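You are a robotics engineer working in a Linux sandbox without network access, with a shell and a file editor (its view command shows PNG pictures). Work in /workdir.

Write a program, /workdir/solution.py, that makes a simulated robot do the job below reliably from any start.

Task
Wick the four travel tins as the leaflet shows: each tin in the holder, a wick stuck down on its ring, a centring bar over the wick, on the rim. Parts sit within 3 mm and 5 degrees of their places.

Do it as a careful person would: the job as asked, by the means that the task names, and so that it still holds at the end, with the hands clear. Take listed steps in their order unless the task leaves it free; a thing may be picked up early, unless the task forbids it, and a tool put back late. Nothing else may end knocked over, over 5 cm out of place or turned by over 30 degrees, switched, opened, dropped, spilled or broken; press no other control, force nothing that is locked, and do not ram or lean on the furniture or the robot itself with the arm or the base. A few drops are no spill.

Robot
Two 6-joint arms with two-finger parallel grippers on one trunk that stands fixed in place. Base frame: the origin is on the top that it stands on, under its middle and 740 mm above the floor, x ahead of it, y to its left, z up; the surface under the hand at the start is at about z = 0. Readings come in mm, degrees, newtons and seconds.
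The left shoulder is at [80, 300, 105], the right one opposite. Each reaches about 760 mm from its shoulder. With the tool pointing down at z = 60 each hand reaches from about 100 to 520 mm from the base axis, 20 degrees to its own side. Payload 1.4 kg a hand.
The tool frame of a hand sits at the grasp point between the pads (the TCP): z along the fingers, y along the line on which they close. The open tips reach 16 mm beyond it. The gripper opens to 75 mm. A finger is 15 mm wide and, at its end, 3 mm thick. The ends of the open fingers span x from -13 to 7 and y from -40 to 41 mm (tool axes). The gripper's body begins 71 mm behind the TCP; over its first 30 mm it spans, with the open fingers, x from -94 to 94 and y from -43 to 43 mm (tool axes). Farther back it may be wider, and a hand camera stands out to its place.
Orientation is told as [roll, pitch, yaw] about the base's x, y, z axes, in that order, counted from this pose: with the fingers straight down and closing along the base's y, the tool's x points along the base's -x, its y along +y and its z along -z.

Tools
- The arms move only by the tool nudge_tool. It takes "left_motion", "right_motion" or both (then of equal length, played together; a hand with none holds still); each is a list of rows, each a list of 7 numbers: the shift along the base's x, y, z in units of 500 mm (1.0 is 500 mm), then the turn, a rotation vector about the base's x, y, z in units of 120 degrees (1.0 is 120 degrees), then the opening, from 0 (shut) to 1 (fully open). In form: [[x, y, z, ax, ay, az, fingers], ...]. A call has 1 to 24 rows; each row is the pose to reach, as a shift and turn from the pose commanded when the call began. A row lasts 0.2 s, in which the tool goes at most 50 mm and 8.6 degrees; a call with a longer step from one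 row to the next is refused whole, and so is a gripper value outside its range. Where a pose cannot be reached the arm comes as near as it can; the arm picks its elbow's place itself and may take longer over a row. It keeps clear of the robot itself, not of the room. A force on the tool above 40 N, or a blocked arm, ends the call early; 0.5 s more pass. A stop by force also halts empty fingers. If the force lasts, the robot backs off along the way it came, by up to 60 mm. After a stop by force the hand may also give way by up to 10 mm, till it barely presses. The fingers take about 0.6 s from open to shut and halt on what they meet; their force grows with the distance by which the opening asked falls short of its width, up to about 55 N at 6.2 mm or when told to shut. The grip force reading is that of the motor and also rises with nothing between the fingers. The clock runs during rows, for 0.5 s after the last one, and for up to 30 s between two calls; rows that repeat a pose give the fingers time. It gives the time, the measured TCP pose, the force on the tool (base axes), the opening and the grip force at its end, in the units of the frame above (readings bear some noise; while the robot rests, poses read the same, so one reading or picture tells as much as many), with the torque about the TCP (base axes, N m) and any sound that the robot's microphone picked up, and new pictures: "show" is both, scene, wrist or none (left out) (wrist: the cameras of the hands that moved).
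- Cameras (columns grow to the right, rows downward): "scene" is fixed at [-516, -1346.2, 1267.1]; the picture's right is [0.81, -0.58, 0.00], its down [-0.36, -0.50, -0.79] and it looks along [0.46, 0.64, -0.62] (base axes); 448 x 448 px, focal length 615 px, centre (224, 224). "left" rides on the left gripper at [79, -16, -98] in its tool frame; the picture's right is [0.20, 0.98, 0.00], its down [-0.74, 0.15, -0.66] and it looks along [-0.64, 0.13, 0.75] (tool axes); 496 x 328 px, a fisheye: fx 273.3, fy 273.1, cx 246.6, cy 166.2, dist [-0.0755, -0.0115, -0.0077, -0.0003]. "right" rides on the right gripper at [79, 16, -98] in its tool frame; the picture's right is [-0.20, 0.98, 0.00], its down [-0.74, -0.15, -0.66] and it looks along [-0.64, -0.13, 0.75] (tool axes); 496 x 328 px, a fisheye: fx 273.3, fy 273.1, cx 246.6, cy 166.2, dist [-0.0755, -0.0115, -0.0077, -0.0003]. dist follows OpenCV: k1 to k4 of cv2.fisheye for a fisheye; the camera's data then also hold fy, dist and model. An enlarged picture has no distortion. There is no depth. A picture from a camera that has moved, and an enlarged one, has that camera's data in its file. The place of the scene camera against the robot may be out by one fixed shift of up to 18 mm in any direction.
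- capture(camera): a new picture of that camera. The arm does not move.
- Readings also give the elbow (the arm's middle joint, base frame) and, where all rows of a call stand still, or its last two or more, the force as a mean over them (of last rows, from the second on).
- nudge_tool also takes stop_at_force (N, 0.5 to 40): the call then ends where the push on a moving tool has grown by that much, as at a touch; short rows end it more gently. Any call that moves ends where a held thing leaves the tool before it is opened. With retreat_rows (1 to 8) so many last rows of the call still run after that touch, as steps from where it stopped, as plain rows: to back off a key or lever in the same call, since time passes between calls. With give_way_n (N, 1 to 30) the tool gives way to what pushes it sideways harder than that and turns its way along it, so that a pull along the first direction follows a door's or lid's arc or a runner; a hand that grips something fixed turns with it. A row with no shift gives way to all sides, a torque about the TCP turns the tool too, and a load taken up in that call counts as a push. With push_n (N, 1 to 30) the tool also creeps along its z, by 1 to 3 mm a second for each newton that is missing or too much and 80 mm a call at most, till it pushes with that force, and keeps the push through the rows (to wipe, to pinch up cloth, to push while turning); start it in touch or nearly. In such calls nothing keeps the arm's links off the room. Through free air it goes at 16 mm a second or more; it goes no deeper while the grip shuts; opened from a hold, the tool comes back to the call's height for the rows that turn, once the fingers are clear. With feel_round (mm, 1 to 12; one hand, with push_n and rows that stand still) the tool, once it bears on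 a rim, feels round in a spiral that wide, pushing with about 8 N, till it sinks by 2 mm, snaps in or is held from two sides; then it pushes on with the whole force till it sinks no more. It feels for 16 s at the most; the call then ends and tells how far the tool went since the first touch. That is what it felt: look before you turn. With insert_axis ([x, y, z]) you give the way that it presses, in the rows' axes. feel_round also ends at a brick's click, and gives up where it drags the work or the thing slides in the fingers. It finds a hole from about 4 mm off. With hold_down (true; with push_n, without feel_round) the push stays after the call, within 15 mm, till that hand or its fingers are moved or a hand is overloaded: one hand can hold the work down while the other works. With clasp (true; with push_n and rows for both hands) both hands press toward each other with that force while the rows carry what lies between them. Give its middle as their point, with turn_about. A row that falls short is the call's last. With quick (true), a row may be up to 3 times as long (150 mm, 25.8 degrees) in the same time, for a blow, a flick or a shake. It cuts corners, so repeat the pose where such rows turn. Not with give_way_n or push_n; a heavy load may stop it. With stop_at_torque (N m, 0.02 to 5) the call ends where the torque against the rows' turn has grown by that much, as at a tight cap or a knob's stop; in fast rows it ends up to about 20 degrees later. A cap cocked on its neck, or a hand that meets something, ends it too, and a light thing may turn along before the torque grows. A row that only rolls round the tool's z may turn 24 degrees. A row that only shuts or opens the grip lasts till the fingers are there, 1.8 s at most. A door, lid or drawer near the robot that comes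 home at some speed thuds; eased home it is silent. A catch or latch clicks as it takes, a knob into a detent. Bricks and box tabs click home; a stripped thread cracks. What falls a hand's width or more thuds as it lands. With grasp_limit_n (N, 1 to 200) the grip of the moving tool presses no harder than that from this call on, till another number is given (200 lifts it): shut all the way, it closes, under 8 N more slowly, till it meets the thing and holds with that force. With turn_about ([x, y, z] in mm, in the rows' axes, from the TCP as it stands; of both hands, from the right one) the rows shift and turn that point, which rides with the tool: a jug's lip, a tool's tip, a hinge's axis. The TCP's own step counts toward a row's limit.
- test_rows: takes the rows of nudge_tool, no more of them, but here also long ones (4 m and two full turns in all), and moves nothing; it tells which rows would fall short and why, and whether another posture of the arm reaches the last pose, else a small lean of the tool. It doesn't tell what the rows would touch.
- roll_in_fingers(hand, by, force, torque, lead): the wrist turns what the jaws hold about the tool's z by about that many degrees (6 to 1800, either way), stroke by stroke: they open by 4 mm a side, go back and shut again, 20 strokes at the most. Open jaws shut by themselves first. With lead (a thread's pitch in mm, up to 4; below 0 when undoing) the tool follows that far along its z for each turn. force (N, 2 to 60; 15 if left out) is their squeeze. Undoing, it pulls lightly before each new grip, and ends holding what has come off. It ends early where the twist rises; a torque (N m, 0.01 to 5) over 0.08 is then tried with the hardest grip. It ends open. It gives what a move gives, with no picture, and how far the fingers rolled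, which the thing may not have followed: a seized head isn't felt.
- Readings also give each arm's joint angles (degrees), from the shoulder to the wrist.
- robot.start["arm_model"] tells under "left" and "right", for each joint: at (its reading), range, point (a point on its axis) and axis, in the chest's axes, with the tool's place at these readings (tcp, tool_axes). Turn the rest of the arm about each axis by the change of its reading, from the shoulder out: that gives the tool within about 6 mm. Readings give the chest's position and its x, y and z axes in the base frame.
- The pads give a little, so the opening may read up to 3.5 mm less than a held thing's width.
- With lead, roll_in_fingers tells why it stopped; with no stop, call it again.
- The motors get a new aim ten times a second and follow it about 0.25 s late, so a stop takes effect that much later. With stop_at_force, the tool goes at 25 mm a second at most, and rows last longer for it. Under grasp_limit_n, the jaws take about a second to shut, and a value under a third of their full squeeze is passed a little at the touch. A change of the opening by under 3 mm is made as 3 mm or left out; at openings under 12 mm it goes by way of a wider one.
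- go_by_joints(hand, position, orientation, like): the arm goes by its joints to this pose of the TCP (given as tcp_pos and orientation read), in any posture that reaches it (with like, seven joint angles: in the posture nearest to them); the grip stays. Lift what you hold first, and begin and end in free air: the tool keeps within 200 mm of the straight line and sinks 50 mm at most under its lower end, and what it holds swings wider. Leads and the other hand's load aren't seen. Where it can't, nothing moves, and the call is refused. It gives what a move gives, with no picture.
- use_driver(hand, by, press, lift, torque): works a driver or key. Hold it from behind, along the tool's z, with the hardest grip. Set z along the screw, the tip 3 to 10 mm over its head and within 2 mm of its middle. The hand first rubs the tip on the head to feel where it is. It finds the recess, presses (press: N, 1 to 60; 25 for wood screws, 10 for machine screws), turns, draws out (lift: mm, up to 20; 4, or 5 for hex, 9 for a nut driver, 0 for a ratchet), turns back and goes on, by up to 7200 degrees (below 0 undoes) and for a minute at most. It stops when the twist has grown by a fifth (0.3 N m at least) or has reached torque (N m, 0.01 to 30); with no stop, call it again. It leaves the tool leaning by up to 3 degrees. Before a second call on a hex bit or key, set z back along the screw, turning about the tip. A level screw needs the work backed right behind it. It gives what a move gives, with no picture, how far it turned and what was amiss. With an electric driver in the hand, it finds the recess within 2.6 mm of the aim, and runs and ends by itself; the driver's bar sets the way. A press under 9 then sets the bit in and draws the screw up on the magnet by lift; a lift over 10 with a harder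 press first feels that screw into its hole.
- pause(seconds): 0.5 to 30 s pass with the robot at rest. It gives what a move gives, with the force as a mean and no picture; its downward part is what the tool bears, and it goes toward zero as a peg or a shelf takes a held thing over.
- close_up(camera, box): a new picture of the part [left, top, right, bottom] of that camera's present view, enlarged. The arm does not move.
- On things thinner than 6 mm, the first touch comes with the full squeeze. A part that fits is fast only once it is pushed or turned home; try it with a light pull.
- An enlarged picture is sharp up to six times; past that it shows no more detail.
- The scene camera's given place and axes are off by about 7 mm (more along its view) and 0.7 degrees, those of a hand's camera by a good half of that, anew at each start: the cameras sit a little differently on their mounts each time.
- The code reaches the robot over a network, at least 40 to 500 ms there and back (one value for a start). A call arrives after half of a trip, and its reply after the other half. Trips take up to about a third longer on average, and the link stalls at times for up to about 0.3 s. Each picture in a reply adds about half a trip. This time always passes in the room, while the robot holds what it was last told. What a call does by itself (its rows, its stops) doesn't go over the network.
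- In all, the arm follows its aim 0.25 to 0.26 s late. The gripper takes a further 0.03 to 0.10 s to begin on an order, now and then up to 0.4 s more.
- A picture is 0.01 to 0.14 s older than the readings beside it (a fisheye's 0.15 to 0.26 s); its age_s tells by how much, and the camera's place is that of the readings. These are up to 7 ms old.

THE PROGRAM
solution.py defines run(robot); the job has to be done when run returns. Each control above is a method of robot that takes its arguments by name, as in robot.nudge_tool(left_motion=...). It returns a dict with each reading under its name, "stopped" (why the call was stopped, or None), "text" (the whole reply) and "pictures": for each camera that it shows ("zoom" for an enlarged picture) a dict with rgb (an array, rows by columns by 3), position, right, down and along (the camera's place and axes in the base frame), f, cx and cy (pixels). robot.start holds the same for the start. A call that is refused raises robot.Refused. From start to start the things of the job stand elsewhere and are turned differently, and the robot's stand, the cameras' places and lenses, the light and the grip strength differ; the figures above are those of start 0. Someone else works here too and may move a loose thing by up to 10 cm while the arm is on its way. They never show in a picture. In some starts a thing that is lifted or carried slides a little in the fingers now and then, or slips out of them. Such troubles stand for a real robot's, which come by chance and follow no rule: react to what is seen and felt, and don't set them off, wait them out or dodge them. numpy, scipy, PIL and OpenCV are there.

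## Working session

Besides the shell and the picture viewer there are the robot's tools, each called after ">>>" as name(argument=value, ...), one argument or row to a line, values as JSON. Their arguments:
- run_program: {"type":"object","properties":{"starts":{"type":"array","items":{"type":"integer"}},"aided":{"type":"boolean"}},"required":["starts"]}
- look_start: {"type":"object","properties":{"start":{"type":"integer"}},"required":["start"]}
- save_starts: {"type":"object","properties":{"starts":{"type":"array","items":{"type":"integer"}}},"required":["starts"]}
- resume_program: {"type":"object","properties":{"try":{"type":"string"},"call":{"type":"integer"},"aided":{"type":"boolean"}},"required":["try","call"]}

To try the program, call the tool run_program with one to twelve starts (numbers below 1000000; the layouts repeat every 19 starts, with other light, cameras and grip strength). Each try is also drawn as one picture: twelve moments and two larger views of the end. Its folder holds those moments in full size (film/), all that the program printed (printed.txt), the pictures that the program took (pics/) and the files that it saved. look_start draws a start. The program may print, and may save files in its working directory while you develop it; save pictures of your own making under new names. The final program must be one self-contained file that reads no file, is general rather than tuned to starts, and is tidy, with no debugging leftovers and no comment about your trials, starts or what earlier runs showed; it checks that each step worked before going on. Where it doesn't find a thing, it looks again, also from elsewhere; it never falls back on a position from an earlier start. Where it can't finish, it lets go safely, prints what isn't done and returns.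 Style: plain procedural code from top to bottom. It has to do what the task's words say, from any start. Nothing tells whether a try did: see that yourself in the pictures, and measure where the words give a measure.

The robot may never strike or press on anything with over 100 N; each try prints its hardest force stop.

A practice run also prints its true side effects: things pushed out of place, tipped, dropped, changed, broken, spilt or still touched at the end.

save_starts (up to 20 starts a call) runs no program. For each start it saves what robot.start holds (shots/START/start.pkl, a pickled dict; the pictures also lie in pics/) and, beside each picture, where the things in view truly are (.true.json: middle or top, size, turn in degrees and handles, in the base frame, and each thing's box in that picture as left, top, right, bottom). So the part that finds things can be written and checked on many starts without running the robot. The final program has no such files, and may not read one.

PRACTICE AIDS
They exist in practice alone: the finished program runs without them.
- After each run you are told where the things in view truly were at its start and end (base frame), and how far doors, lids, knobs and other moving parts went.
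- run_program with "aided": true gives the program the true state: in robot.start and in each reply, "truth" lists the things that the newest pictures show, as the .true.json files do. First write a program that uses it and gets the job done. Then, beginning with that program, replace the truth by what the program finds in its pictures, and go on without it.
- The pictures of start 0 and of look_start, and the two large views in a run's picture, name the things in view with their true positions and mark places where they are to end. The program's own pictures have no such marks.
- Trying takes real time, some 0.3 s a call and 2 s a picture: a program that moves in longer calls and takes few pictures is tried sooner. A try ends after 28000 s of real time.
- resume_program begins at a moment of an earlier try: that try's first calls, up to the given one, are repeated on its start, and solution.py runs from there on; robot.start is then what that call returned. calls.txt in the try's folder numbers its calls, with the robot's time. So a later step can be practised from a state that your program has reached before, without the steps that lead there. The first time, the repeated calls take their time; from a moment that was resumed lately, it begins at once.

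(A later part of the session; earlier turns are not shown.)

```bash
cd /workdir/dev; cat p1_base.py
```

```text
"""Wick four travel tins: tins into the holder, wicks stuck down on the rings, centring bars over the wicks.

The hand cameras find the parts and guide every taking and placing. The holder's edges serve to learn by how much
the arms' readings are off. Each part is looked at after it is placed, and taken again if it is off or was lost.
"""
from itertools import combinations, product

import cv2
import numpy as np
from scipy.ndimage import distance_transform_edt, gaussian_filter, map_coordinates
from scipy.optimize import linear_sum_assignment
from scipy.spatial.transform import Rotation

# Sizes of the parts, in mm.
HOLDER_TOP, POCKET_FLOOR, POCKET_RADIUS, POCKET_PITCH = 16.0, 6.0, 29.6, 90.0
TIN_RADIUS, TIN_HEIGHT, TIN_FLOOR, RING_INSIDE, RING_OUTSIDE = 29.25, 37.6, 4.0, 8.6, 10.05
WICK_LENGTH, WICK_RADIUS, TAB_RADIUS, TAB_TOP, PLATE_TOP = 90.0, 1.45, 7.7, 2.0, 6.0
BAR_HEIGHT, HUB_RADIUS, HOLE_RADIUS, ARM_LENGTH, ARM_HALF_WIDTH, ARM_TOP, LIP_DEPTH = 22.0, 9.0, 2.4, 35.5, 7.0, 9.0, 6.0

HANDS = ("left", "right")
JOINTS = [0, 1, 3, 4, 5, 6]
TOOL_DOWN = np.diag([-1.0, 1.0, -1.0])
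FINGERTIP = (6.0, 39.0, 14.6)

WORLD = {}
ARMS = {}


class Setback(Exception):
    """A step did not work out."""


# ---------------------------------------------------------------- geometry

def turn(vector):
    """Rotation matrix of a rotation vector in degrees."""
    return Rotation.from_rotvec(vector, degrees=True).as_matrix()


def turn_vector(matrix):
    return Rotation.from_matrix(matrix).as_rotvec(degrees=True)


def frame(position=(0, 0, 0), rotation=None):
    pose = np.eye(4)
    pose[:3, 3] = position
    if rotation is not None:
        pose[:3, :3] = rotation
    return pose


def inverse(pose):
    return frame(-pose[:3, :3].T @ pose[:3, 3], pose[:3, :3].T)


def apply(pose, points):
    return np.asarray(points, float) @ pose[:3, :3].T + pose[:3, 3]


def nudged(pose, change):
    """The pose shifted by change[:3] and turned about its own origin by change[3:6]."""
    return frame(pose[:3, 3] + change[:3], turn(change[3:6]) @ pose[:3, :3])


def shifted(pose, shift):
    return frame(pose[:3, 3] + shift, pose[:3, :3])


def difference(pose, other):
    """The change that leads from other to pose."""
    return np.r_[pose[:3, 3] - other[:3, 3], turn_vector(pose[:3, :3] @ other[:3, :3].T)]


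def upright(pose, height):
    return frame([*pose[:2, 3], height], turn([0, 0, bearing(pose[:, 0])]))


def tool_pose(position, heading, tilt):
    """Fingers down, closing across the heading, their tips swung towards it by tilt."""
    return frame(position, turn([0, 0, heading]) @ turn([0, -tilt, 0]) @ TOOL_DOWN)


def wrap(angle, period=360.0):
    return (angle + period / 2) % period - period / 2


def bearing(vector):
    return np.degrees(np.arctan2(vector[1], vector[0]))


def unit(vector):
    return vector / (np.linalg.norm(vector, axis=-1, keepdims=True) + 1e-12)


def squared_up(matrix):
    left, _, right = np.linalg.svd(matrix)
    return left @ right


# ---------------------------------------------------------------- the arms

def set_up_arm(hand):
    start = WORLD["robot"].start
    model = start["arm_model"][hand]
    chest = np.array(start["chest position"])
    side = 1.0 if hand == "right" else -1.0
    mount = squared_up([[-0.203 * side, -0.7385, -0.643], [0.9792, -0.153 * side, -0.1332 * side], [0, -0.6567, 0.7542]])
    points = np.array(model["point"])[JOINTS] + chest
    ARMS[hand] = {
        "at": np.array(model["at"])[JOINTS],
        "range": np.array(model["range"])[JOINTS],
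        "points": points,
        "axes": unit(np.array(model["axis"])[JOINTS]),
        "tool": frame(model["tcp"] + chest, squared_up(np.array(model["tool_axes"]).T)),
        "base": points[0, :2],
        "nominal mount": frame([79, 16.3 * side, -98], mount),
        "mount": frame([79, 16.3 * side, -98], mount),
        "errors": USUAL_ERRORS,
        "spread": np.diag(ERROR_SIZES ** 2),
        "views": [],
        "tried": {kind: [] for kind in KINDS},
        "opening": 1.0,
        "held": None,
        "parked": False,
    }


def forward(hand, angles):
    """Tool poses, joint axes and joint points for rows of joint angles."""
    arm = ARMS[hand]
    angles = np.atleast_2d(angles)
    poses = np.tile(np.eye(4), (len(angles), 1, 1))
    axes, points = [], []
    for axis, point, change in zip(arm["axes"], arm["points"], (angles - arm["at"]).T):
        axes.append(poses[:, :3, :3] @ axis)
        points.append(poses[:, :3, :3] @ point + poses[:, :3, 3])
        step = np.tile(np.eye(4), (len(angles), 1, 1))
        step[:, :3, :3] = turn(change[:, None] * axis)
        step[:, :3, 3] = point - step[:, :3, :3] @ point
        poses = poses @ step
    return poses @ arm["tool"], np.stack(axes, 1), np.stack(points, 1)


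def joint_angles(hand, poses):
    """Joint angles for tool poses, and whether they reach them."""
    arm = ARMS[hand]
    poses = np.asarray(poses).reshape(-1, 4, 4)
    wrist = poses[:, :3, 3] + poses[:, :3, :3] @ [-44, 0, -166]
    around = np.degrees(np.arctan2(wrist[:, 1] - arm["base"][1], wrist[:, 0] - arm["base"][0]))
    heading = np.degrees(np.arctan2(-poses[:, 0, 1], poses[:, 1, 1]))
    angles = np.tile([0.0, 20, 90, 60, 90, 0], (len(poses), 1))
    angles[:, 0] = around * arm["axes"][0, 2]
    angles[:, 5] = wrap(heading - around) * np.sign(arm["axes"][0, 2]) * -1
    for _ in range(14):
        reached, axes, points = forward(hand, angles)
        twist = np.radians(turn_vector(poses[:, :3, :3] @ reached[:, :3, :3].transpose(0, 2, 1)))
        miss = np.c_[poses[:, :3, 3] - reached[:, :3, 3], 200 * twist]
        rates = np.concatenate([np.cross(axes, reached[:, None, :3, 3] - points), 200 * axes], 2)
        step = np.degrees(np.linalg.solve(rates @ rates.transpose(0, 2, 1) + 20 * np.eye(6), rates @ miss[..., None])[..., 0])
        angles += step / np.maximum(1, np.abs(step).max(1, keepdims=True) / 25)
        angles[:, 2] = np.maximum(angles[:, 2], 12)
    return angles, np.linalg.norm(miss, axis=1) < 1


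def read_pose(hand):
    now = WORLD["now"]
    rotation = Rotation.from_euler("xyz", now[hand + "_orientation"], degrees=True).as_matrix()
    return frame(now[hand + "_tcp_pos"], rotation @ TOOL_DOWN)


def read_angles(hand):
    return np.array(WORLD["now"][hand + "_joint angles"])[JOINTS]


# The readings' errors: six joint offsets, three joints' sag, the arm's place and the camera's.
ERROR_SIZES = np.array([1.0, 1.0, 1.0, 3.0, 2.5, 4.0, 0.15, 0.25, 0.4,
                        20.0, 20.0, 3.0, 0.1, 0.15, 2.5, 4.0, 4.0, 4.0, 0.25, 0.25, 0.25])
USUAL_ERRORS = np.r_[np.zeros(6), 0.05, 0.1, 0.4, np.zeros(12)]
VIEW_SCATTER = np.array([0.7, 0.7, 0.5, 0.12, 0.12, 0.15])


def joint_offsets(hand, angles, errors):
    """By how much the joints truly stand off their readings."""
    poses, axes, points = forward(hand, angles)
    weights = [(points[:, 1] + points[:, 2]) / 2, (points[:, 2] + points[:, 3]) / 2, points[:, 4],
               poses[:, :3, 3] + poses[:, :3, :3] @ [-40, 0, -120]]
    offsets = np.tile(errors[:6], (len(poses), 1))
    for joint in (1, 2, 3):
        for centre, mass in list(zip(weights, (1.2, 1.0, 0.6, 0.8)))[joint - 1:]:
            moment = np.cross(centre - points[:, joint], [0, 0, -0.00981 * mass])
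            offsets[:, joint] += errors[5 + joint] * (moment * axes[:, joint]).sum(1)
    return offsets


def base_shift(hand, errors):
    base = frame([*ARMS[hand]["base"], 0])
    return nudged(base, errors[9:15]) @ inverse(base)


def correction(hand, angles, errors):
    """The transforms that take the read tool pose to the true one, for rows of joint angles."""
    return true_poses(hand, angles, errors) @ np.linalg.inv(forward(hand, angles)[0])


def camera_mount(hand, errors):
    return nudged(ARMS[hand]["nominal mount"], errors[15:21])


def true_pose(hand):
    return correction(hand, read_angles(hand), ARMS[hand]["errors"])[0] @ read_pose(hand)


def true_poses(hand, angles, errors):
    return base_shift(hand, errors) @ forward(hand, angles + joint_offsets(hand, angles, errors))[0]


def base_of(hand):
    return apply(base_shift(hand, ARMS[hand]["errors"]), [*ARMS[hand]["base"], 0])


def posture(hand, poses):
    """Joint readings for true tool poses, and for each the degrees left to the nearest joint limit."""
    arm = ARMS[hand]
    angles, reached = joint_angles(hand, inverse(base_shift(hand, arm["errors"])) @ poses)
    angles -= joint_offsets(hand, angles, arm["errors"])
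    margin = np.minimum(angles - arm["range"][:, 0], arm["range"][:, 1] - angles)
    margin[:, 2] = np.minimum(margin[:, 2], (angles[:, 2] - 28) / 2)
    return angles, np.where(reached, margin.min(1), -30)


def reading_for(hand, pose):
    """What the tool's pose has to read for the tool to be at this true pose."""
    return inverse(correction(hand, posture(hand, pose)[0], ARMS[hand]["errors"])[0]) @ pose


def model_cameras(hand, views, errors):
    angles = np.array([view["angles"] for view in views])
    return correction(hand, angles, errors) @ np.array([view["read"] for view in views]) @ camera_mount(hand, errors)


def camera_rates(hand, views):
    """The modelled camera poses of the views, and how they change with each of the errors."""
    errors = ARMS[hand]["errors"]
    cameras = model_cameras(hand, views, errors)
    rates = np.zeros((len(views), 6, len(errors)))
    for k in range(len(errors)):
        moved = model_cameras(hand, views, errors + 0.01 * np.eye(len(errors))[k])
        rates[:, :3, k] = (moved[:, :3, 3] - cameras[:, :3, 3]) / 0.01
        rates[:, 3:, k] = turn_vector(moved[:, :3, :3] @ cameras[:, :3, :3].transpose(0, 2, 1)) / 0.01
    return cameras, rates


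def calibrate(hand):
    """Fit the arm's errors to all views in which the holder told where the camera was."""
    arm = ARMS[hand]
    for _ in range(3):
        normal = np.diag(ERROR_SIZES ** -2.0)
        pull = normal @ (USUAL_ERRORS - arm["errors"])
        if arm["views"]:
            for view, camera, rates in zip(arm["views"], *camera_rates(hand, arm["views"])):
                weight = np.linalg.inv(view["spread"] + np.diag(VIEW_SCATTER ** 2))
                miss = difference(view["camera"], camera)
                weight = weight / (1 + (miss @ weight @ miss / 30 if view.get("used") else 0))
                normal += rates.T @ weight @ rates
                pull += rates.T @ weight @ miss
                view["used"] = True
        if "tips" in arm:
            def tip_places(errors):
                return apply(inverse(camera_mount(hand, errors)), fingertips()).ravel()
            rates = np.array([tip_places(arm["errors"] + step) - tip_places(arm["errors"] - step)
                              for step in 0.01 * np.eye(len(pull))]).T / 0.02
            normal += rates.T @ rates / 0.1
            pull += rates.T @ (arm["tips"].ravel() - tip_places(arm["errors"])) / 0.1
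        arm["spread"] = np.linalg.inv(normal)
        arm["errors"] = arm["errors"] + arm["spread"] @ pull
    arm["mount"] = camera_mount(hand, arm["errors"])


def fingertips():
    return np.array([FINGERTIP, FINGERTIP]) * [[1, -1, 1], [1, 1, 1]]


def call(name, **arguments):
    """Use one of the robot's controls and keep its readings."""
    robot = WORLD["robot"]
    try:
        reply = getattr(robot, name)(**arguments)
    except robot.Refused as refusal:
        raise Setback(f"{name} was refused ({refusal})") from refusal
    if "left_tcp_pos" in reply:
        WORLD["now"] = reply
    return reply


def play(hand, readings, shut_rows=0, **options):
    """One call that takes the tool's reading through these poses, from the one it has, with the fingers shut for some first rows."""
    here = read_pose(hand)
    readings = [*between(here, readings[0], 48, 8.4)[:-1], *readings][:24]
    rows = [[*(change[:3] / 500), *(change[3:] / 120), 0 if row < shut_rows else ARMS[hand]["opening"]]
            for row, change in enumerate(difference(reading, here) for reading in readings)]
    reply = call("nudge_tool", **{hand + "_motion": np.round(rows, 6).tolist()}, **options)
    held = ARMS[hand]["held"]
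    if held:
        before, held["pose"] = held["pose"], true_pose(hand) @ held["grip"]
        if not grips(hand, held) or "left the tool" in (reply["stopped"] or ""):
            back = (before - held["pose"])[:3, 3]
            held["pose"] = upright(shifted(held["pose"], back * min(0.5, 60 / (np.linalg.norm(back) + 1))), 0)
            ARMS[hand]["held"] = None
            for bar in (thing for thing in WORLD["things"] if thing["kind"] == "bar" and thing["pocket"] is not None):
                bar["astray"] |= np.linalg.norm((bar["pose"] - held["pose"])[:2, 3]) < 160
            raise Setback(f"the {held['kind']} slipped out of the fingers")
    if reply["stopped"] and "stop_at_force" not in options:
        raise Setback(f"the {hand} hand was stopped on its way")
    return reply


def grips(hand, thing):
    """Whether the fingers stand as far apart as they do on such a thing."""
    least, most = KINDS[thing["kind"]]["width"]
    return (0.4 if thing["fallen"] else least) < WORLD["now"][hand + "_opening"] < most


def between(start, goal, step, angle=7):
    """Poses on the straight way to the goal, at most step mm and angle degrees apart."""
    change = difference(goal, start)
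    count = int(max(1, np.ceil(np.linalg.norm(change[:3]) / step), np.ceil(np.linalg.norm(change[3:]) / angle)))
    return [nudged(start, change * (k + 1) / count) for k in range(count)]


def follow(hand, readings, **options):
    while True:
        reply = play(hand, readings[:14], **options)
        readings = readings[14:]
        if reply["stopped"] or not len(readings):
            return reply


def move(hand, goal, step=30, **options):
    """Go straight to a true pose."""
    return follow(hand, between(read_pose(hand), reading_for(hand, goal), step), **options)


def settle(hand, goal, within=0.8):
    """Go to a true pose, and make up for what the soft joints fall short."""
    for _ in range(4):
        miss = difference(goal, true_pose(hand))
        if np.linalg.norm(miss * [1, 1, 0.4, 1, 1, 0.6]) < within:
            return
        move(hand, goal)


def set_fingers(hand, width, **options):
    if ARMS[hand]["opening"] != width / 75:
        ARMS[hand]["opening"] = width / 75
        play(hand, [read_pose(hand)] * 2, **options)


# ---------------------------------------------------------------- pictures

def pixels(view, points):
    """Where points given in the camera's frame lie in the picture."""
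    x, y, z = np.moveaxis(np.asarray(points, float), -1, 0)
    if view.get("model") == "fisheye":
        radius = np.hypot(x, y) + 1e-9
        angle = np.minimum(np.arctan2(radius, z), 1.3)
        scale = angle * np.polyval([*view["dist"][::-1], 1], angle ** 2) / radius
    else:
        scale = 1 / np.maximum(z, 1e-3)
    return np.stack([view["cx"] + view["f"] * scale * x, view["cy"] + view.get("fy", view["f"]) * scale * y], -1)


def project(view, points):
    return pixels(view, apply(inverse(view["camera"]), points))


def rays(view, places):
    """Unit directions in the camera's frame through places of the picture."""
    flat = (np.asarray(places, float) - [view["cx"], view["cy"]]) / [view["f"], view.get("fy", view["f"])]
    if view.get("model") != "fisheye":
        return unit(np.concatenate([flat, np.ones_like(flat[..., :1])], -1))
    bent = angle = np.linalg.norm(flat, axis=-1, keepdims=True)
    for _ in range(8):
        angle = np.minimum(bent / np.polyval([*view["dist"][::-1], 1], angle ** 2), 1.3)
    return np.concatenate([np.sin(angle) * unit(flat), np.cos(angle)], -1)


def on_level(view, places, height):
    """The points at this height that the places of the picture show."""
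    camera = view["camera"]
    ways = rays(view, places) @ camera[:3, :3].T
    return camera[:3, 3] + ways * (height - camera[2, 3]) / np.minimum(ways[..., 2:], -0.02)


def sample(image, places):
    return map_coordinates(image, [places[..., 1] - 0.5, places[..., 0] - 0.5], order=1, mode="nearest")


def in_picture(view, places, border=0):
    height, width = view["rgb"].shape[:2]
    return ((places > border) & (places < [width - border, height - border])).all(-1)


def as_view(hand, picture):
    view = dict(picture, hand=hand, angles=read_angles(hand), read=read_pose(hand), opening=WORLD["now"][hand + "_opening"])
    view["camera"] = true_pose(hand) @ ARMS[hand]["mount"]
    view["image"] = gaussian_filter(picture["rgb"].astype(np.float32), (0.6, 0.6, 0))
    return view


def look(hand):
    return as_view(hand, call("capture", camera=hand)["pictures"][hand])


def look_closer(hand, points, border=8):
    """An enlarged picture that holds these points."""
    lens = WORLD["robot"].start["pictures"][hand]
    size = np.array(lens["rgb"].shape[1::-1])
    places = pixels(lens, apply(inverse(true_pose(hand) @ ARMS[hand]["mount"]), points))
    half = np.clip(np.ptp(places, axis=0).max() / 2 + border, 42, size[1] / 2 - 1)
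    middle = np.clip((places.min(0) + places.max(0)) / 2, half, size - half)
    corners = [int(value) for value in np.r_[middle - half, middle + half]]
    return as_view(hand, call("close_up", camera=hand, box=corners)["pictures"]["zoom"])
```

```bash
cd /workdir/dev; cat p6_steps.py
```

```text
# ---------------------------------------------------------------- looking over the table

# Poses about an arm's base: distance, angle towards the other arm, height, turn of the tool and its tilt.
OUTLOOKS = [(230, -45, 170, 85, 0), (200, -70, 170, 0, 2), (200, -35, 170, 0, 2), (200, 0, 170, 0, 2), (200, 30, 170, 0, 2),
            (210, 55, 170, 15, 2), (230, 45, 170, -85, 0), *((330, angle, 210, 0, 18) for angle in (60, 35, 10, -15, -40, -65))]
DRAWN_BACK, PARKED = (240, -20, 180, 0, 5), (240, -60, 180, 0, 5)
MOST_FAILURES = 10
FIRM_SQUEEZE, LIGHT_SQUEEZE = 30, 8


def about_base(hand, distance, angle, height, turned, tilt):
    side = 1 if hand == "right" else -1
    return tool_pose(base_of(hand) + turn([0, 0, side * angle]) @ [distance, 0, height], side * (angle + turned), tilt)


def park(hand):
    if not ARMS[hand]["parked"]:
        travel(hand, about_base(hand, *PARKED))
        ARMS[hand]["parked"] = True


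def survey():
    """Look over the whole table with both hands, learn the arms' errors from the holder, and find the parts."""
    views = {hand: [] for hand in HANDS}
    for hand in HANDS:
        move(hand, about_base(hand, *DRAWN_BACK))
    for hand in HANDS:
        set_fingers(hand, 75)
        for outlook in [*OUTLOOKS, PARKED]:
            swing(hand, posture(hand, about_base(hand, *outlook))[0][0])
            if outlook != PARKED:
                views[hand].append(look(hand))
        ARMS[hand]["parked"] = True
        find_fingertips(hand, views[hand])
        calibrate(hand)
        learn_table_colour(hand, views[hand])
    every = views["left"] + views["right"]
    for view in every:
        update_camera(view)
    holders = spot_holder(every)
    if not holders:
        raise Setback("the holder was not found")
    WORLD["holder"] = holders[0][1] @ frame(rotation=turn([0, 0, -90]))
    points = apply(WORLD["holder"], np.vstack([edge[0] for edge in holder_edges()]))

    def shown(view):
        places = project(view, points)
        visible = in_picture(view, places) & (sample(colour_classes(view)[..., SEEN], places) > 0)
        return (visible * 300 / np.linalg.norm(points - view["camera"][:3, 3], axis=1)).sum()

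    for view in sorted(every, key=shown, reverse=True):
        if shown(view) > 30:
            sight_holder(view)
    if not all(ARMS[hand]["views"] for hand in HANDS):
        raise Setback("the holder's edges were not made out")
    for view in every:
        update_camera(view)
    plates = spot_plate(every)
    if not plates:
        raise Setback("the wicks' plate was not found")
    WORLD["plate"] = plates[0][1]
    for kind in KINDS:
        take_stock(kind, every)
    map_clutter(every)


def ground(places):
    """The height of what a loose thing stands on at each place."""
    blocks = np.array(blocks_of([]))
    return np.maximum(0, np.where(distances(places * [1, 1, 0], blocks) <= 0, blocks[:, -1], 0).max(-1))


def loose(kind):
    return [thing for thing in WORLD["things"] if thing["kind"] == kind and thing["pocket"] is None]


def new_thing(kind, pose):
    level = ground(pose[:3, 3])
    return {"kind": kind, "pose": upright(pose, level), "level": level, "pocket": None,
            "astray": False, "fallen": False, "stuck": False, "failures": 0, "mendings": 0}


def in_stock(kind):
    return sum(thing["kind"] == kind for thing in WORLD["things"])


def take_stock(kind, views):
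    """Note the upright things of a kind that the views show and that are not yet known."""
    for _, pose in KINDS[kind]["spot"](views):
        if in_stock(kind) < 4 and all(np.linalg.norm((thing["pose"] - pose)[:2, 3]) > 30 for thing in others() if thing["kind"] == kind):
            WORLD["things"].append(new_thing(kind, pose))


def look_from(hand, outlooks, body=None):
    """Pictures from these poses, enlarged ones if a body of points is given."""
    park(HANDS[hand == "left"])
    set_fingers(hand, 75)
    views = []
    for outlook in outlooks:
        try:
            travel(hand, outlook)
        except Setback as setback:
            print(f"Leaving out a view: {setback}.")
            continue
        views.append(look(hand) if body is None else look_closer(hand, body))
    if len(views) < 2:
        raise Setback("a place cannot be seen from enough sides")
    return views


def examine(thing, guess):
    """Look closely from all sides for a thing that seems to lie so. Notes it and tells so, if it is there."""
    kind = thing["kind"]
    middle = apply(guess, middle_of(kind))
    views = look_from(*outlooks_round(middle), middle + cylinder(50, -20, 20))
    pose, score = find_lying(views, kind, middle, 30)
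    if kind == "tin":
        pose = max(pose, pose @ frame([0, 0, TIN_HEIGHT], turn([180, 0, 0])), key=lambda pose: openness(views, pose))
    lean, pitch = np.degrees([np.arccos(min(pose[2, 2], 1)), np.arcsin(abs(pose[2, 0]))])
    note("examined", kind, score, pose[:3, 3], lean, pitch, dict(kind=kind, pose=pose, count=len(views)))
    if score < 50:
        return False
    thing.update(pose=pose, stuck=False, fallen=lean > 18 or (pitch if kind == "bar" else lean) > 6)
    if not thing["fallen"]:
        floor = ground(pose[:3, 3])
        thing["level"] = floor if abs(pose[2, 3] - floor) < 5 else pose[2, 3]
        for index in waiting(kind):
            miss = apply(inverse(seat(kind, index)), pose[:3, 3])
            if np.hypot(*miss[:2]) < (23 if kind == "wick" else 5) and abs(miss[2]) < 5:
                thing.update(pocket=index, level=KINDS[kind]["seat"], off=np.inf)
        thing["pose"] = upright(pose, thing["level"])
    WORLD["things"].append(thing)
    return True


def search_table(kind):
    """Look all over the table for the missing things of a kind."""
    views = [view for hand in HANDS for view in look_from(hand, [about_base(hand, *outlook) for outlook in OUTLOOKS])]
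    take_stock(kind, views)
    if in_stock(kind) < 4:
        sightings = []
        for place in np.array(list(product((130, 390), range(-650, 651, 260), [0]))):
            nearest = sorted(views, key=lambda view: np.linalg.norm(on_level(view, [view["cx"], 0.6 * view["cy"]], 0) - place))
            sightings.append(find_lying(nearest[:4], kind, place, 150))
        for pose, score in sorted(sightings, key=lambda sighting: -sighting[1])[:3]:
            if in_stock(kind) < 4 and score > 20:
                examine(new_thing(kind, pose), pose)


# ---------------------------------------------------------------- taking and putting down

def size_up(hand, thing):
    """Measure a thing that stands in front of the hand, and learn from its height. Tells whether it is there."""
    guess = upright(thing["pose"], thing["level"])
    for _ in range(2):
        view = look_closer(hand, np.vstack(bodies_of(dict(thing, pose=guess))), 16)
        for doubt in (5, 12):
            pose, share = measure(view, thing["kind"], guess, (doubt, doubt, 0.7 * doubt, 0.6, 0.6, 6))
            note("size_up", share, difference(pose, guess))
            if share > 0.55:
                break
        else:
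            return False
        if np.linalg.norm(pose[:3, 3] - guess[:3, 3]) < 7:
            break
        middle = np.vstack(bodies_of(dict(thing, pose=pose))).mean(0)
        levelled = seen_at(view["camera"][:3, 3], middle[None], middle[2] - pose[2, 3] + thing["level"])[0]
        guess = upright(shifted(pose, levelled - middle), thing["level"])
    seen = inverse(view["camera"]) @ pose
    learn_from(view, np.array([0, 0, guess[2, 3] - pose[2, 3], 0, 0, 0]), np.diag([1e5, 1e5, 3, 1e5, 1e5, 1e5]))
    thing["pose"] = view["camera"] @ seen
    return True


def close_on(hand, thing):
    """Shut the fingers on a thing, which they draw to their middle."""
    set_fingers(hand, 0, grasp_limit_n=FIRM_SQUEEZE)
    if not grips(hand, thing):
        raise Setback(f"the fingers missed the {thing['kind']}")
    grip = inverse(true_pose(hand)) @ thing["pose"]
    thing["grip"] = grip if thing["fallen"] else nudged(grip, np.array([0, -grip[1, 3], 0, -np.degrees(grip[1, 2]), 0, 0]))
    thing.update(pocket=None, stuck=False)
    ARMS[hand]["held"] = thing


def approach(hand, opening, tool):
    """Bring the open hand near to a pose for taking a thing, with the other hand out of the way."""
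    park(HANDS[hand == "left"])
    set_fingers(hand, opening)
    travel(hand, backed_off(tool))


def take(hand, thing, turned, tilt):
    """Bring the fingers round a thing, measuring it on the way, and shut them."""
    kind = thing["kind"]
    ARMS[hand]["tried"][kind].append(grip_pose(kind, thing["pose"], turned, tilt))
    approach(hand, KINDS[kind]["opening"], ARMS[hand]["tried"][kind][-1])
    there = size_up(hand, thing)
    for _ in range(2):
        goal = grip_pose(kind, thing["pose"], turned, tilt)
        if not there or posture(hand, np.array([goal, backed_off(goal, 40)]))[1].min() < 0:
            break
        settle(hand, backed_off(goal, 40), 3)
        move(hand, goal, stop_at_force=14)
        there = size_up(hand, thing)
        goal = grip_pose(kind, thing["pose"], turned, tilt)
        if there and np.linalg.norm(goal[:3, 3] - true_pose(hand)[:3, 3]) < 9:
            settle(hand, goal, 1.5)
            close_on(hand, thing)
            return
        move(hand, backed_off(true_pose(hand), 45))
    raise Setback(f"the {kind} is not where it was")


def lift(hand):
    tool = true_pose(hand)
    follow(hand, [reading_for(hand, pose) for pose in (shifted(tool, [0, 0, 10]), backed_off(tool, 30), backed_off(tool))])


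def measure_held(view, thing):
    """Find how the thing sits in the fingers by now."""
    tool = view["camera"] @ inverse(ARMS[view["hand"]]["mount"])
    for sizes in ((1.5, 0.7, 2, 0.8, 1, 6), (5, 1, 6, 2, 10, 14)):
        pose, share = measure(view, thing["kind"], tool @ thing["grip"], sizes, pivot=tool)
        note("held", share, difference(inverse(tool) @ pose, thing["grip"]))
        if share > 0.55:
            thing["pose"], thing["grip"] = pose, inverse(tool) @ pose
            return
    raise Setback(f"the {thing['kind']} is not seen in the fingers as it was taken")


def measure_tin(view, index, bodies):
    """The pose of the tin in a pocket, lined up with the holder, or None if it is not there."""
    guess = seat("tin", index)
    pose, share = measure(view, "tin", guess, (2.5, 2.5, 1.5, 0.5, 0.5, 0.1), bodies)
    note("tin", share, difference(pose, guess))
    return frame(pose[:3, 3], guess[:3, :3]) if share > 0.45 and pose[2, 3] - guess[2, 3] < 5 else None


def aim(hand, place, index, gap):
    """Bring the held thing to a gap above its place, as the hand's camera shows both. Gives the place as seen."""
    thing = ARMS[hand]["held"]
    kind = thing["kind"]
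    for _ in range(3):
        points = np.vstack(bodies_of(thing))
        if index is not None and kind == "tin":
            holder = sight_holder(look(hand))
            note("holder", None if holder is None else difference(holder, WORLD["holder"]))
            place = place if holder is None else frame(seat(kind, index, holder)[:3, 3], place[:3, :3])
        elif index is not None:
            points = np.vstack([points, *bodies_of(in_pocket(index)["tin"])])
        view = look_closer(hand, points)
        measure_held(view, thing)
        if index is not None and kind != "tin":
            tin = measure_tin(view, index, bodies_of(thing))
            if tin is not None:
                place = frame(apply(tin, [0, 0, KINDS[kind]["seat"] - POCKET_FLOOR]), place[:3, :3])
            elif gap == KINDS[kind]["gaps"][0]:
                in_pocket(index)["tin"].update(pocket=None, astray=True)
                raise Setback(f"no tin is seen under the {kind}")
        if KINDS[kind]["period"] < 180:
            place = upright(frame(place[:3, 3], thing["pose"][:3, :3]), place[2, 3])
        goal = shifted(place, [0, 0, gap]) @ inverse(thing["grip"])
        miss = difference(shifted(place, [0, 0, gap]), thing["pose"])
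        note("aim", gap, miss, dict(kind=kind, pose=thing["pose"], place=place, camera=view["camera"]))
        settle(hand, goal, 2)
        if np.linalg.norm(miss) < 6:
            break
    return place


def lower(hand, place, gaps, force):
    """Ease the held thing down through these gaps, then on till it bears. Gives how far above the place it ends."""
    thing = ARMS[hand]["held"]
    for gap in gaps:
        move(hand, shifted(place, [0, 0, gap]) @ inverse(thing["grip"]))
    note("crept", difference(thing["pose"], place))
    for beyond in (4, 6, 8):
        reply = move(hand, shifted(place, [0, 0, -beyond]) @ inverse(thing["grip"]), stop_at_force=force)
        height = thing["pose"][2, 3] - place[2, 3]
        note("lower", bool(reply["stopped"]), difference(thing["pose"], place), reply[hand + "_wrist_force"])
        if (reply["stopped"] or reply[hand + "_wrist_force"][2] > 5) and (height < 3.5 or beyond > 4):
            break
    return height


def let_go(hand):
    thing, ARMS[hand]["held"] = ARMS[hand]["held"], None
    set_fingers(hand, KINDS[thing["kind"]]["opening"])
    move(hand, backed_off(true_pose(hand)))


def stick_down(hand):
    """Press the held wick's tab on with a light grip and let it go. Tells whether the force showed that it bore."""
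    for depths in ((1, 2, 3, 4, 5, 5.5, 5.5), (1, 2, 2), (1, 2, 2), (1, 2, 2)):
        reply = play(hand, [shifted(read_pose(hand), [0, 0, -depth]) for depth in depths], grasp_limit_n=LIGHT_SQUEEZE)
        note("stick", reply[hand + "_wrist_force"][2])
        if bore := reply[hand + "_wrist_force"][2] > 9:
            break
    # The fingers open while they still press, for a tab peels off if its wick is held while the arm eases.
    ARMS[hand].update(held=None, opening=KINDS["wick"]["opening"] / 75)
    play(hand, [read_pose(hand)] * 3, shut_rows=1)
    move(hand, backed_off(true_pose(hand)))
    return bore


def note_seated(thing, pose, place, index):
    """Note a thing at this pose in a pocket, and what share of the tolerance it is off its place."""
    miss = apply(inverse(place), pose[:3, 3])
    lean = np.degrees(np.arccos(min(1, pose[:3, 2] @ place[:3, 2])))
    twist = wrap(bearing(pose[:, 0]) - bearing(place[:, 0]), 180) if thing["kind"] == "bar" else 0
    off = max(np.hypot(*miss[:2]) / 3, abs(miss[2]) / 5, lean / 5, abs(twist) / 5)
    note("sits", 1.0, miss, lean, twist, thing["kind"], dict(kind=thing["kind"], pose=pose, place=place, camera=true_pose(WORLD["hand"]) @ ARMS[WORLD["hand"]]["mount"]))
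    thing.update(pose=pose, place=place, off=off, pocket=index, level=KINDS[thing["kind"]]["seat"])


def inspect(hand, thing, index):
    """Look whether a thing is in a pocket in front of the hand. If so, note it there."""
    kind = thing["kind"]
    place = seat(kind, index)
    if kind == "tin":
        holder = sight_holder(look(hand))
        place = place if holder is None else seat(kind, index, holder)
    near = np.linalg.norm(thing["pose"][:3, 3] - place[:3, 3]) < 8
    thing["pose"] = upright(thing["pose"] if near else place, place[2, 3])
    view = look_closer(hand, np.vstack([*bodies_of(thing), apply(seat("tin", index), KINDS["tin"]["bodies"][0])]))
    if kind != "tin":
        tin = measure_tin(view, index, bodies_of(thing))
        place = place if tin is None else shifted(tin, [0, 0, KINDS[kind]["seat"] - POCKET_FLOOR])
    for doubt, angle in [(2, 0), (4, 0), *((2, angle) for angle in range(20, KINDS[kind]["period"], 20))]:
        guess = upright(thing["pose"], place[2, 3]) @ frame(rotation=turn([0, 0, angle]))
        pose, share = measure(view, kind, guess, (doubt, doubt, 1.5 if kind == "tin" else 0.3, 2, 2, 6))
        note("share", kind, share)
        if share > 0.55:
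            note_seated(thing, pose, place, index)
            if kind == "bar" and not is_threaded(view, pose):
                in_pocket(index)["wick"].update(pocket=None, astray=True)
            return True
    thing["pocket"] = None
    return False


def inspect_under_bar(hand, wick, index):
    """Measure a pocket's bar, and from its hole on the wick that passes through it."""
    bar = in_pocket(index)["bar"]
    bar["astray"] = not inspect(hand, bar, index)
    if bar["astray"] or wick["astray"]:
        raise Setback("a wick and its bar are not seen in their place")
    guess = upright(frame(bar["pose"][:3, 3], wick["pose"][:3, :3]), bar["place"][2, 3] + KINDS["wick"]["seat"] - KINDS["bar"]["seat"])
    view = look_closer(hand, np.vstack(bodies_of(dict(wick, pose=guess))))
    pose, share = measure(view, "wick", guess, (0.5, 0.5, 0.3, 1.3, 1.3, 0.1), pivot=frame(apply(bar["pose"], [0, 0, 0.7 * BAR_HEIGHT])))
    note("share", "under", share)
    note_seated(wick, pose if share > 0.4 else guess, frame([*bar["place"][:2, 3], guess[2, 3]], guess[:3, :3]), index)


def bring_over(hand, index):
    """Carry the held thing to its pocket, and line it up high above its place."""
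    thing = ARMS[hand]["held"]
    high = KINDS[thing["kind"]]["gaps"][0]
    place = best_putting(hand, seat(thing["kind"], index), index, high)
    travel(hand, shifted(place, [0, 0, high]) @ inverse(thing["grip"]))
    return aim(hand, place, index, high)


def put_in(hand, place, index):
    """Put the held thing in its place in a pocket, from above it."""
    thing = ARMS[hand]["held"]
    kind = thing["kind"]
    _, low, entry = KINDS[kind]["gaps"]
    if kind == "bar":
        in_pocket(index)["wick"].update(stuck=False, mendings=0)
    for _ in range(4):
        move(hand, shifted(place, [0, 0, low]) @ inverse(thing["grip"]), stop_at_force=8)
        place = aim(hand, place, index, low)
        if lower(hand, place, range(low - 2, entry - 1, -2), 8) < 4 or kind == "wick":
            if kind == "wick":
                thing["stuck"] = stick_down(hand)
            else:
                let_go(hand)
            if not inspect(hand, thing, index):
                raise Setback(f"the {kind} is not seen in its place")
            return
    if kind == "bar":
        in_pocket(index)["wick"]["astray"] = True
    raise Setback(f"the {kind} does not go into its place")


def put_down(hand, pose):
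    """Set the held thing down at a pose outside the pockets."""
    thing = ARMS[hand]["held"]
    place = best_putting(hand, pose, None, 50)
    travel(hand, shifted(place, [0, 0, 50]) @ inverse(thing["grip"]))
    lower(hand, aim(hand, place, None, 12), [], 5)
    thing["level"] = pose[2, 3]
    let_go(hand)


def transfer(hand, thing, turned, tilt, pose, index):
    """Take a thing and put it in a pocket, or without one at a pose on the table."""
    inside = thing["pocket"] is not None
    thing["astray"] = True
    take(hand, thing, turned, tilt)
    if not inside:
        lift(hand)
    if index is None:
        put_down(hand, pose)
    else:
        put_in(hand, best_putting(hand, pose, index, 0) if inside else bring_over(hand, index), index)
    thing["astray"] = False


def reach_above_bar(hand, wick, target, turned, tilt, rise):
    """Bring the fingers round a wick that passes through a bar: to its "pose" or its "place", by a rise above their lowest hold."""
    def goal():
        pose = wick[target]
        return shifted(grip_pose("wick", pose, turned, tilt), [*(0.8 * WICK_LENGTH + rise) * pose[:2, 2], rise])

    settle(hand, backed_off(goal(), 30), 3)
    move(hand, goal(), stop_at_force=14)
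    inspect_under_bar(hand, wick, wick["pocket"])
    settle(hand, goal(), 0.9)


def nip(hand, wick):
    """Shut the fingers lightly on a wick, anew if the grip stays as hard as its first touch on so thin a thing."""
    wick["stuck"] = False
    for _ in range(3):
        set_fingers(hand, KINDS["wick"]["opening"])
        set_fingers(hand, 0, grasp_limit_n=LIGHT_SQUEEZE)
        note("nip", WORLD["now"][hand + "_finger_force"], WORLD["now"][hand + "_opening"])
        if WORLD["now"][hand + "_finger_force"] < LIGHT_SQUEEZE + 6:
            break
    if not grips(hand, wick):
        raise Setback("the fingers missed the wick")


def press_home(hand, wick, turned, tilt, index):
    """Press a wick down under its bar, having first shifted it to the ring's middle if it stands off."""
    ARMS[hand]["tried"]["wick"].append(grip_pose("wick", wick["pose"], turned, tilt))
    approach(hand, KINDS["wick"]["opening"], ARMS[hand]["tried"]["wick"][-1])
    inspect_under_bar(hand, wick, index)
    for _ in range(2):
        if is_off(wick):
            note("SHIFT")
            reach_above_bar(hand, wick, "pose", turned, tilt, 0)
            close_on(hand, wick)
            wick["pocket"] = index
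            lower(hand, wick["place"], (4, 4, 2), 5)
            let_go(hand)
            inspect_under_bar(hand, wick, index)
    reach_above_bar(hand, wick, "place", turned, tilt, 16)
    nip(hand, wick)
    wick["stuck"] = stick_down(hand)
    inspect_under_bar(hand, wick, index)


def set_down(hand):
    """Let the held thing go on bare table, a wick from just above it so that it does not stick."""
    tool = best_release(hand)
    note("release", tool[:3, 3], (tool @ ARMS[hand]["held"]["grip"])[:3, 2].round(2).tolist(), tool[2, :3].round(2).tolist())
    travel(hand, shifted(tool, [0, 0, 50]))
    settle(hand, shifted(tool, [0, 0, 14]), 2)
    move(hand, shifted(tool, [0, 0, 7 if ARMS[hand]["held"]["kind"] == "wick" else 1]), stop_at_force=6)
    let_go(hand)


def stand_up(thing, hand, opening, tool):
    """Take a fallen thing and set it down nearer to upright."""
    kind = thing["kind"]
    thing["astray"] = True
    ARMS[hand]["tried"][kind].append(tool)
    approach(hand, opening, tool)
    settle(hand, backed_off(tool, 40), 3)
    shift = level_shift(look_closer(hand, np.vstack(bodies_of(thing)), 16), thing)
    thing["pose"], tool = shifted(thing["pose"], shift), shifted(tool, shift)
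    settle(hand, backed_off(tool, 25), 1.5)
    if not move(hand, shifted(tool, [0, 0, -1]), stop_at_force=10)["stopped"]:
        settle(hand, shifted(tool, [0, 0, -1]), 2)
    note("reached", difference(true_pose(hand), tool))
    if np.linalg.norm((true_pose(hand) - tool)[:3, 3]) > 8:
        move(hand, backed_off(true_pose(hand), 40))
        raise Setback(f"the fingers do not get round the {kind}")
    close_on(hand, thing)
    outward = unit(apply(tool, [0, 0, 10]) - apply(thing["pose"], middle_of(kind))) * (thing["pose"][2, 2] > 0.3)
    for step in (15 * unit(outward + [0, 0, 1.5]), [0, 0, 45]):
        move(hand, shifted(true_pose(hand), step), 15)
    set_down(hand)


# ---------------------------------------------------------------- the job

def free_hands():
    """Set down what is held, and draw the fingers back from the work."""
    for hand in HANDS:
        thing = ARMS[hand]["held"]
        if thing and bar_over(thing["kind"], thing["pose"]):
            let_go(hand)
        elif thing:
            kind = thing["kind"]
            rise = KINDS[kind]["seat"] + KINDS[kind]["gaps"][0] - thing["pose"][2, 3]
            move(hand, shifted(true_pose(hand), [0, 0, max(rise, 0)]))
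            set_down(hand)
        elif ARMS[hand]["opening"] == 0:
            set_fingers(hand, min(75, WORLD["now"][hand + "_opening"] + 30))
            move(hand, backed_off(true_pose(hand), 30))


def waiting(kind):
    """The pockets whose turn it is for this kind of thing."""
    before = list(KINDS)[:list(KINDS).index(kind)]
    return [index for index in range(4) if kind not in in_pocket(index) and all(each in in_pocket(index) for each in before)]


def find_again(thing):
    """Look for a thing that went astray or may have been hit, first in a pocket that it was over, then round about."""
    kind, place = thing["kind"], thing["pose"][:3, 3]
    thing.update(pocket=None, astray=False, fallen=False, failures=thing["failures"] + 1)
    WORLD["things"] = others(thing)
    for index in (index for index in waiting(kind) if np.linalg.norm((pocket(index) - place)[:2]) < 45):
        if plan := plan_mending(dict(thing, pose=seat(kind, index), pocket=index)):
            hand, _, turned, tilt, pose, _ = plan
            approach(hand, KINDS[kind]["opening"], grip_pose(kind, pose, turned, tilt))
            if inspect(hand, thing, index) and thing["off"] < 2:
                WORLD["things"].append(thing)
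                return
    thing["pocket"] = None
    examine(thing, find_lying(look_from(*outlooks_round(place)), kind, place, 150)[0])


def is_off(thing):
    """Whether a thing in a pocket is far enough off its place to be worth taking again. A bare wick is centred later anyway."""
    if thing["kind"] == "wick" and not bar_over("wick", thing["pose"]):
        return thing["off"] > 1
    return thing["off"] > (0.6 if thing["kind"] != "tin" and thing["mendings"] < 2 else 0.8)


def needs_mending(thing):
    return thing["pocket"] is not None and thing["mendings"] < 4 and (is_off(thing) or (thing["kind"] == "wick" and not thing["stuck"]))


def next_mending(things):
    for thing in filter(needs_mending, things):
        thing["mendings"] += 1
        if plan := plan_mending(thing):
            return plan
    return None


def next_plan(kind):
    if plan := next_mending(thing for thing in WORLD["things"] if thing["kind"] == kind and not bar_over(kind, thing["pose"])):
        return plan
    things = [thing for thing in loose(kind) if not thing["fallen"] and thing["failures"] < MOST_FAILURES]
    return plan_transfer(kind, things, waiting(kind)) if waiting(kind) and things else None


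def next_step(searches):
    """Do what comes next in the leaflet's order, or look for its parts. Tells whether there was anything to do."""
    free_hands()
    for things in map(in_pocket, range(4)):
        if "bar" in things and "wick" not in things and (plan := plan_mending(things["bar"])):
            things["bar"]["astray"] = True
            take(*plan[:4])
            return True
    for thing in sorted(WORLD["things"], key=lambda thing: thing["pocket"] is None):
        if thing["astray"]:
            find_again(thing)
    for kind in KINDS:
        for thing in (thing for thing in loose(kind) if thing["fallen"] and thing["failures"] < MOST_FAILURES):
            plan = plan_righting(thing)
            note("RIGHT", kind, plan and (*plan[:2], plan[2][:3, 3], plan[2][2, :3].round(2).tolist(), apply(inverse(thing["pose"]) @ plan[2], [0, 0, 10])))
            if plan:
                stand_up(thing, *plan)
                return True
        plan = next_plan(kind)
        if plan:
            note("PLAN", kind, plan[0], plan[1]["pose"][:2, 3], *plan[2:4], plan[4][:2, 3], plan[5])
            transfer(*plan)
            return True
        if waiting(kind) and in_stock(kind) < 4 and searches[kind] < 2:
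            searches[kind] += 1
            search_table(kind)
            return True
    # Threading a bar can rock a tab loose, so at last each wick is pressed home once more.
    if plan := next_mending(thing for thing in WORLD["things"] if thing["kind"] == "wick" and bar_over("wick", thing["pose"])):
        note("PLAN", "press", plan[0], plan[1]["pose"][:2, 3], *plan[2:4], plan[4][:2, 3], plan[5])
        press_home(*plan[:4], plan[5])
    return bool(plan)


def withdraw():
    """Let go of whatever is held, and take the hands away."""
    for _ in range(3):
        try:
            free_hands()
            for hand in HANDS:
                park(hand)
            return
        except Setback as setback:
            print(f"Trying again: {setback}.")


def report():
    faults = []
    for index in range(4):
        things = in_pocket(index)
        faults += [f"pocket {index + 1} has no {kind}" for kind in KINDS if kind not in things]
        faults += [f"the {kind} in pocket {index + 1} may be off its place" for kind in things if things[kind]["off"] > 1]
        if "wick" in things and not things["wick"]["stuck"]:
            faults.append(f"the wick in pocket {index + 1} may not be stuck down")
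    print("Not done: " + "; ".join(faults) + "." if faults else "All four tins are wicked.")


def run(robot):
    WORLD.update(robot=robot, now=robot.start, things=[], plate=frame([0, 0, -1000]))
    for hand in HANDS:
        set_up_arm(hand)
    for _ in range(3):
        try:
            survey()
            break
        except Setback as setback:
            print(f"Trying again: {setback}.")
    else:
        print("Not done: the work place was not made out, and nothing was moved.")
        return
    note("STOCK", [len(loose(kind)) for kind in KINDS])
    searches = dict.fromkeys(KINDS, 0)
    for _ in range(70):
        try:
            if not next_step(searches):
                break
        except Setback as setback:
            print(f"Trying again: {setback}.")
    withdraw()
    report()
```

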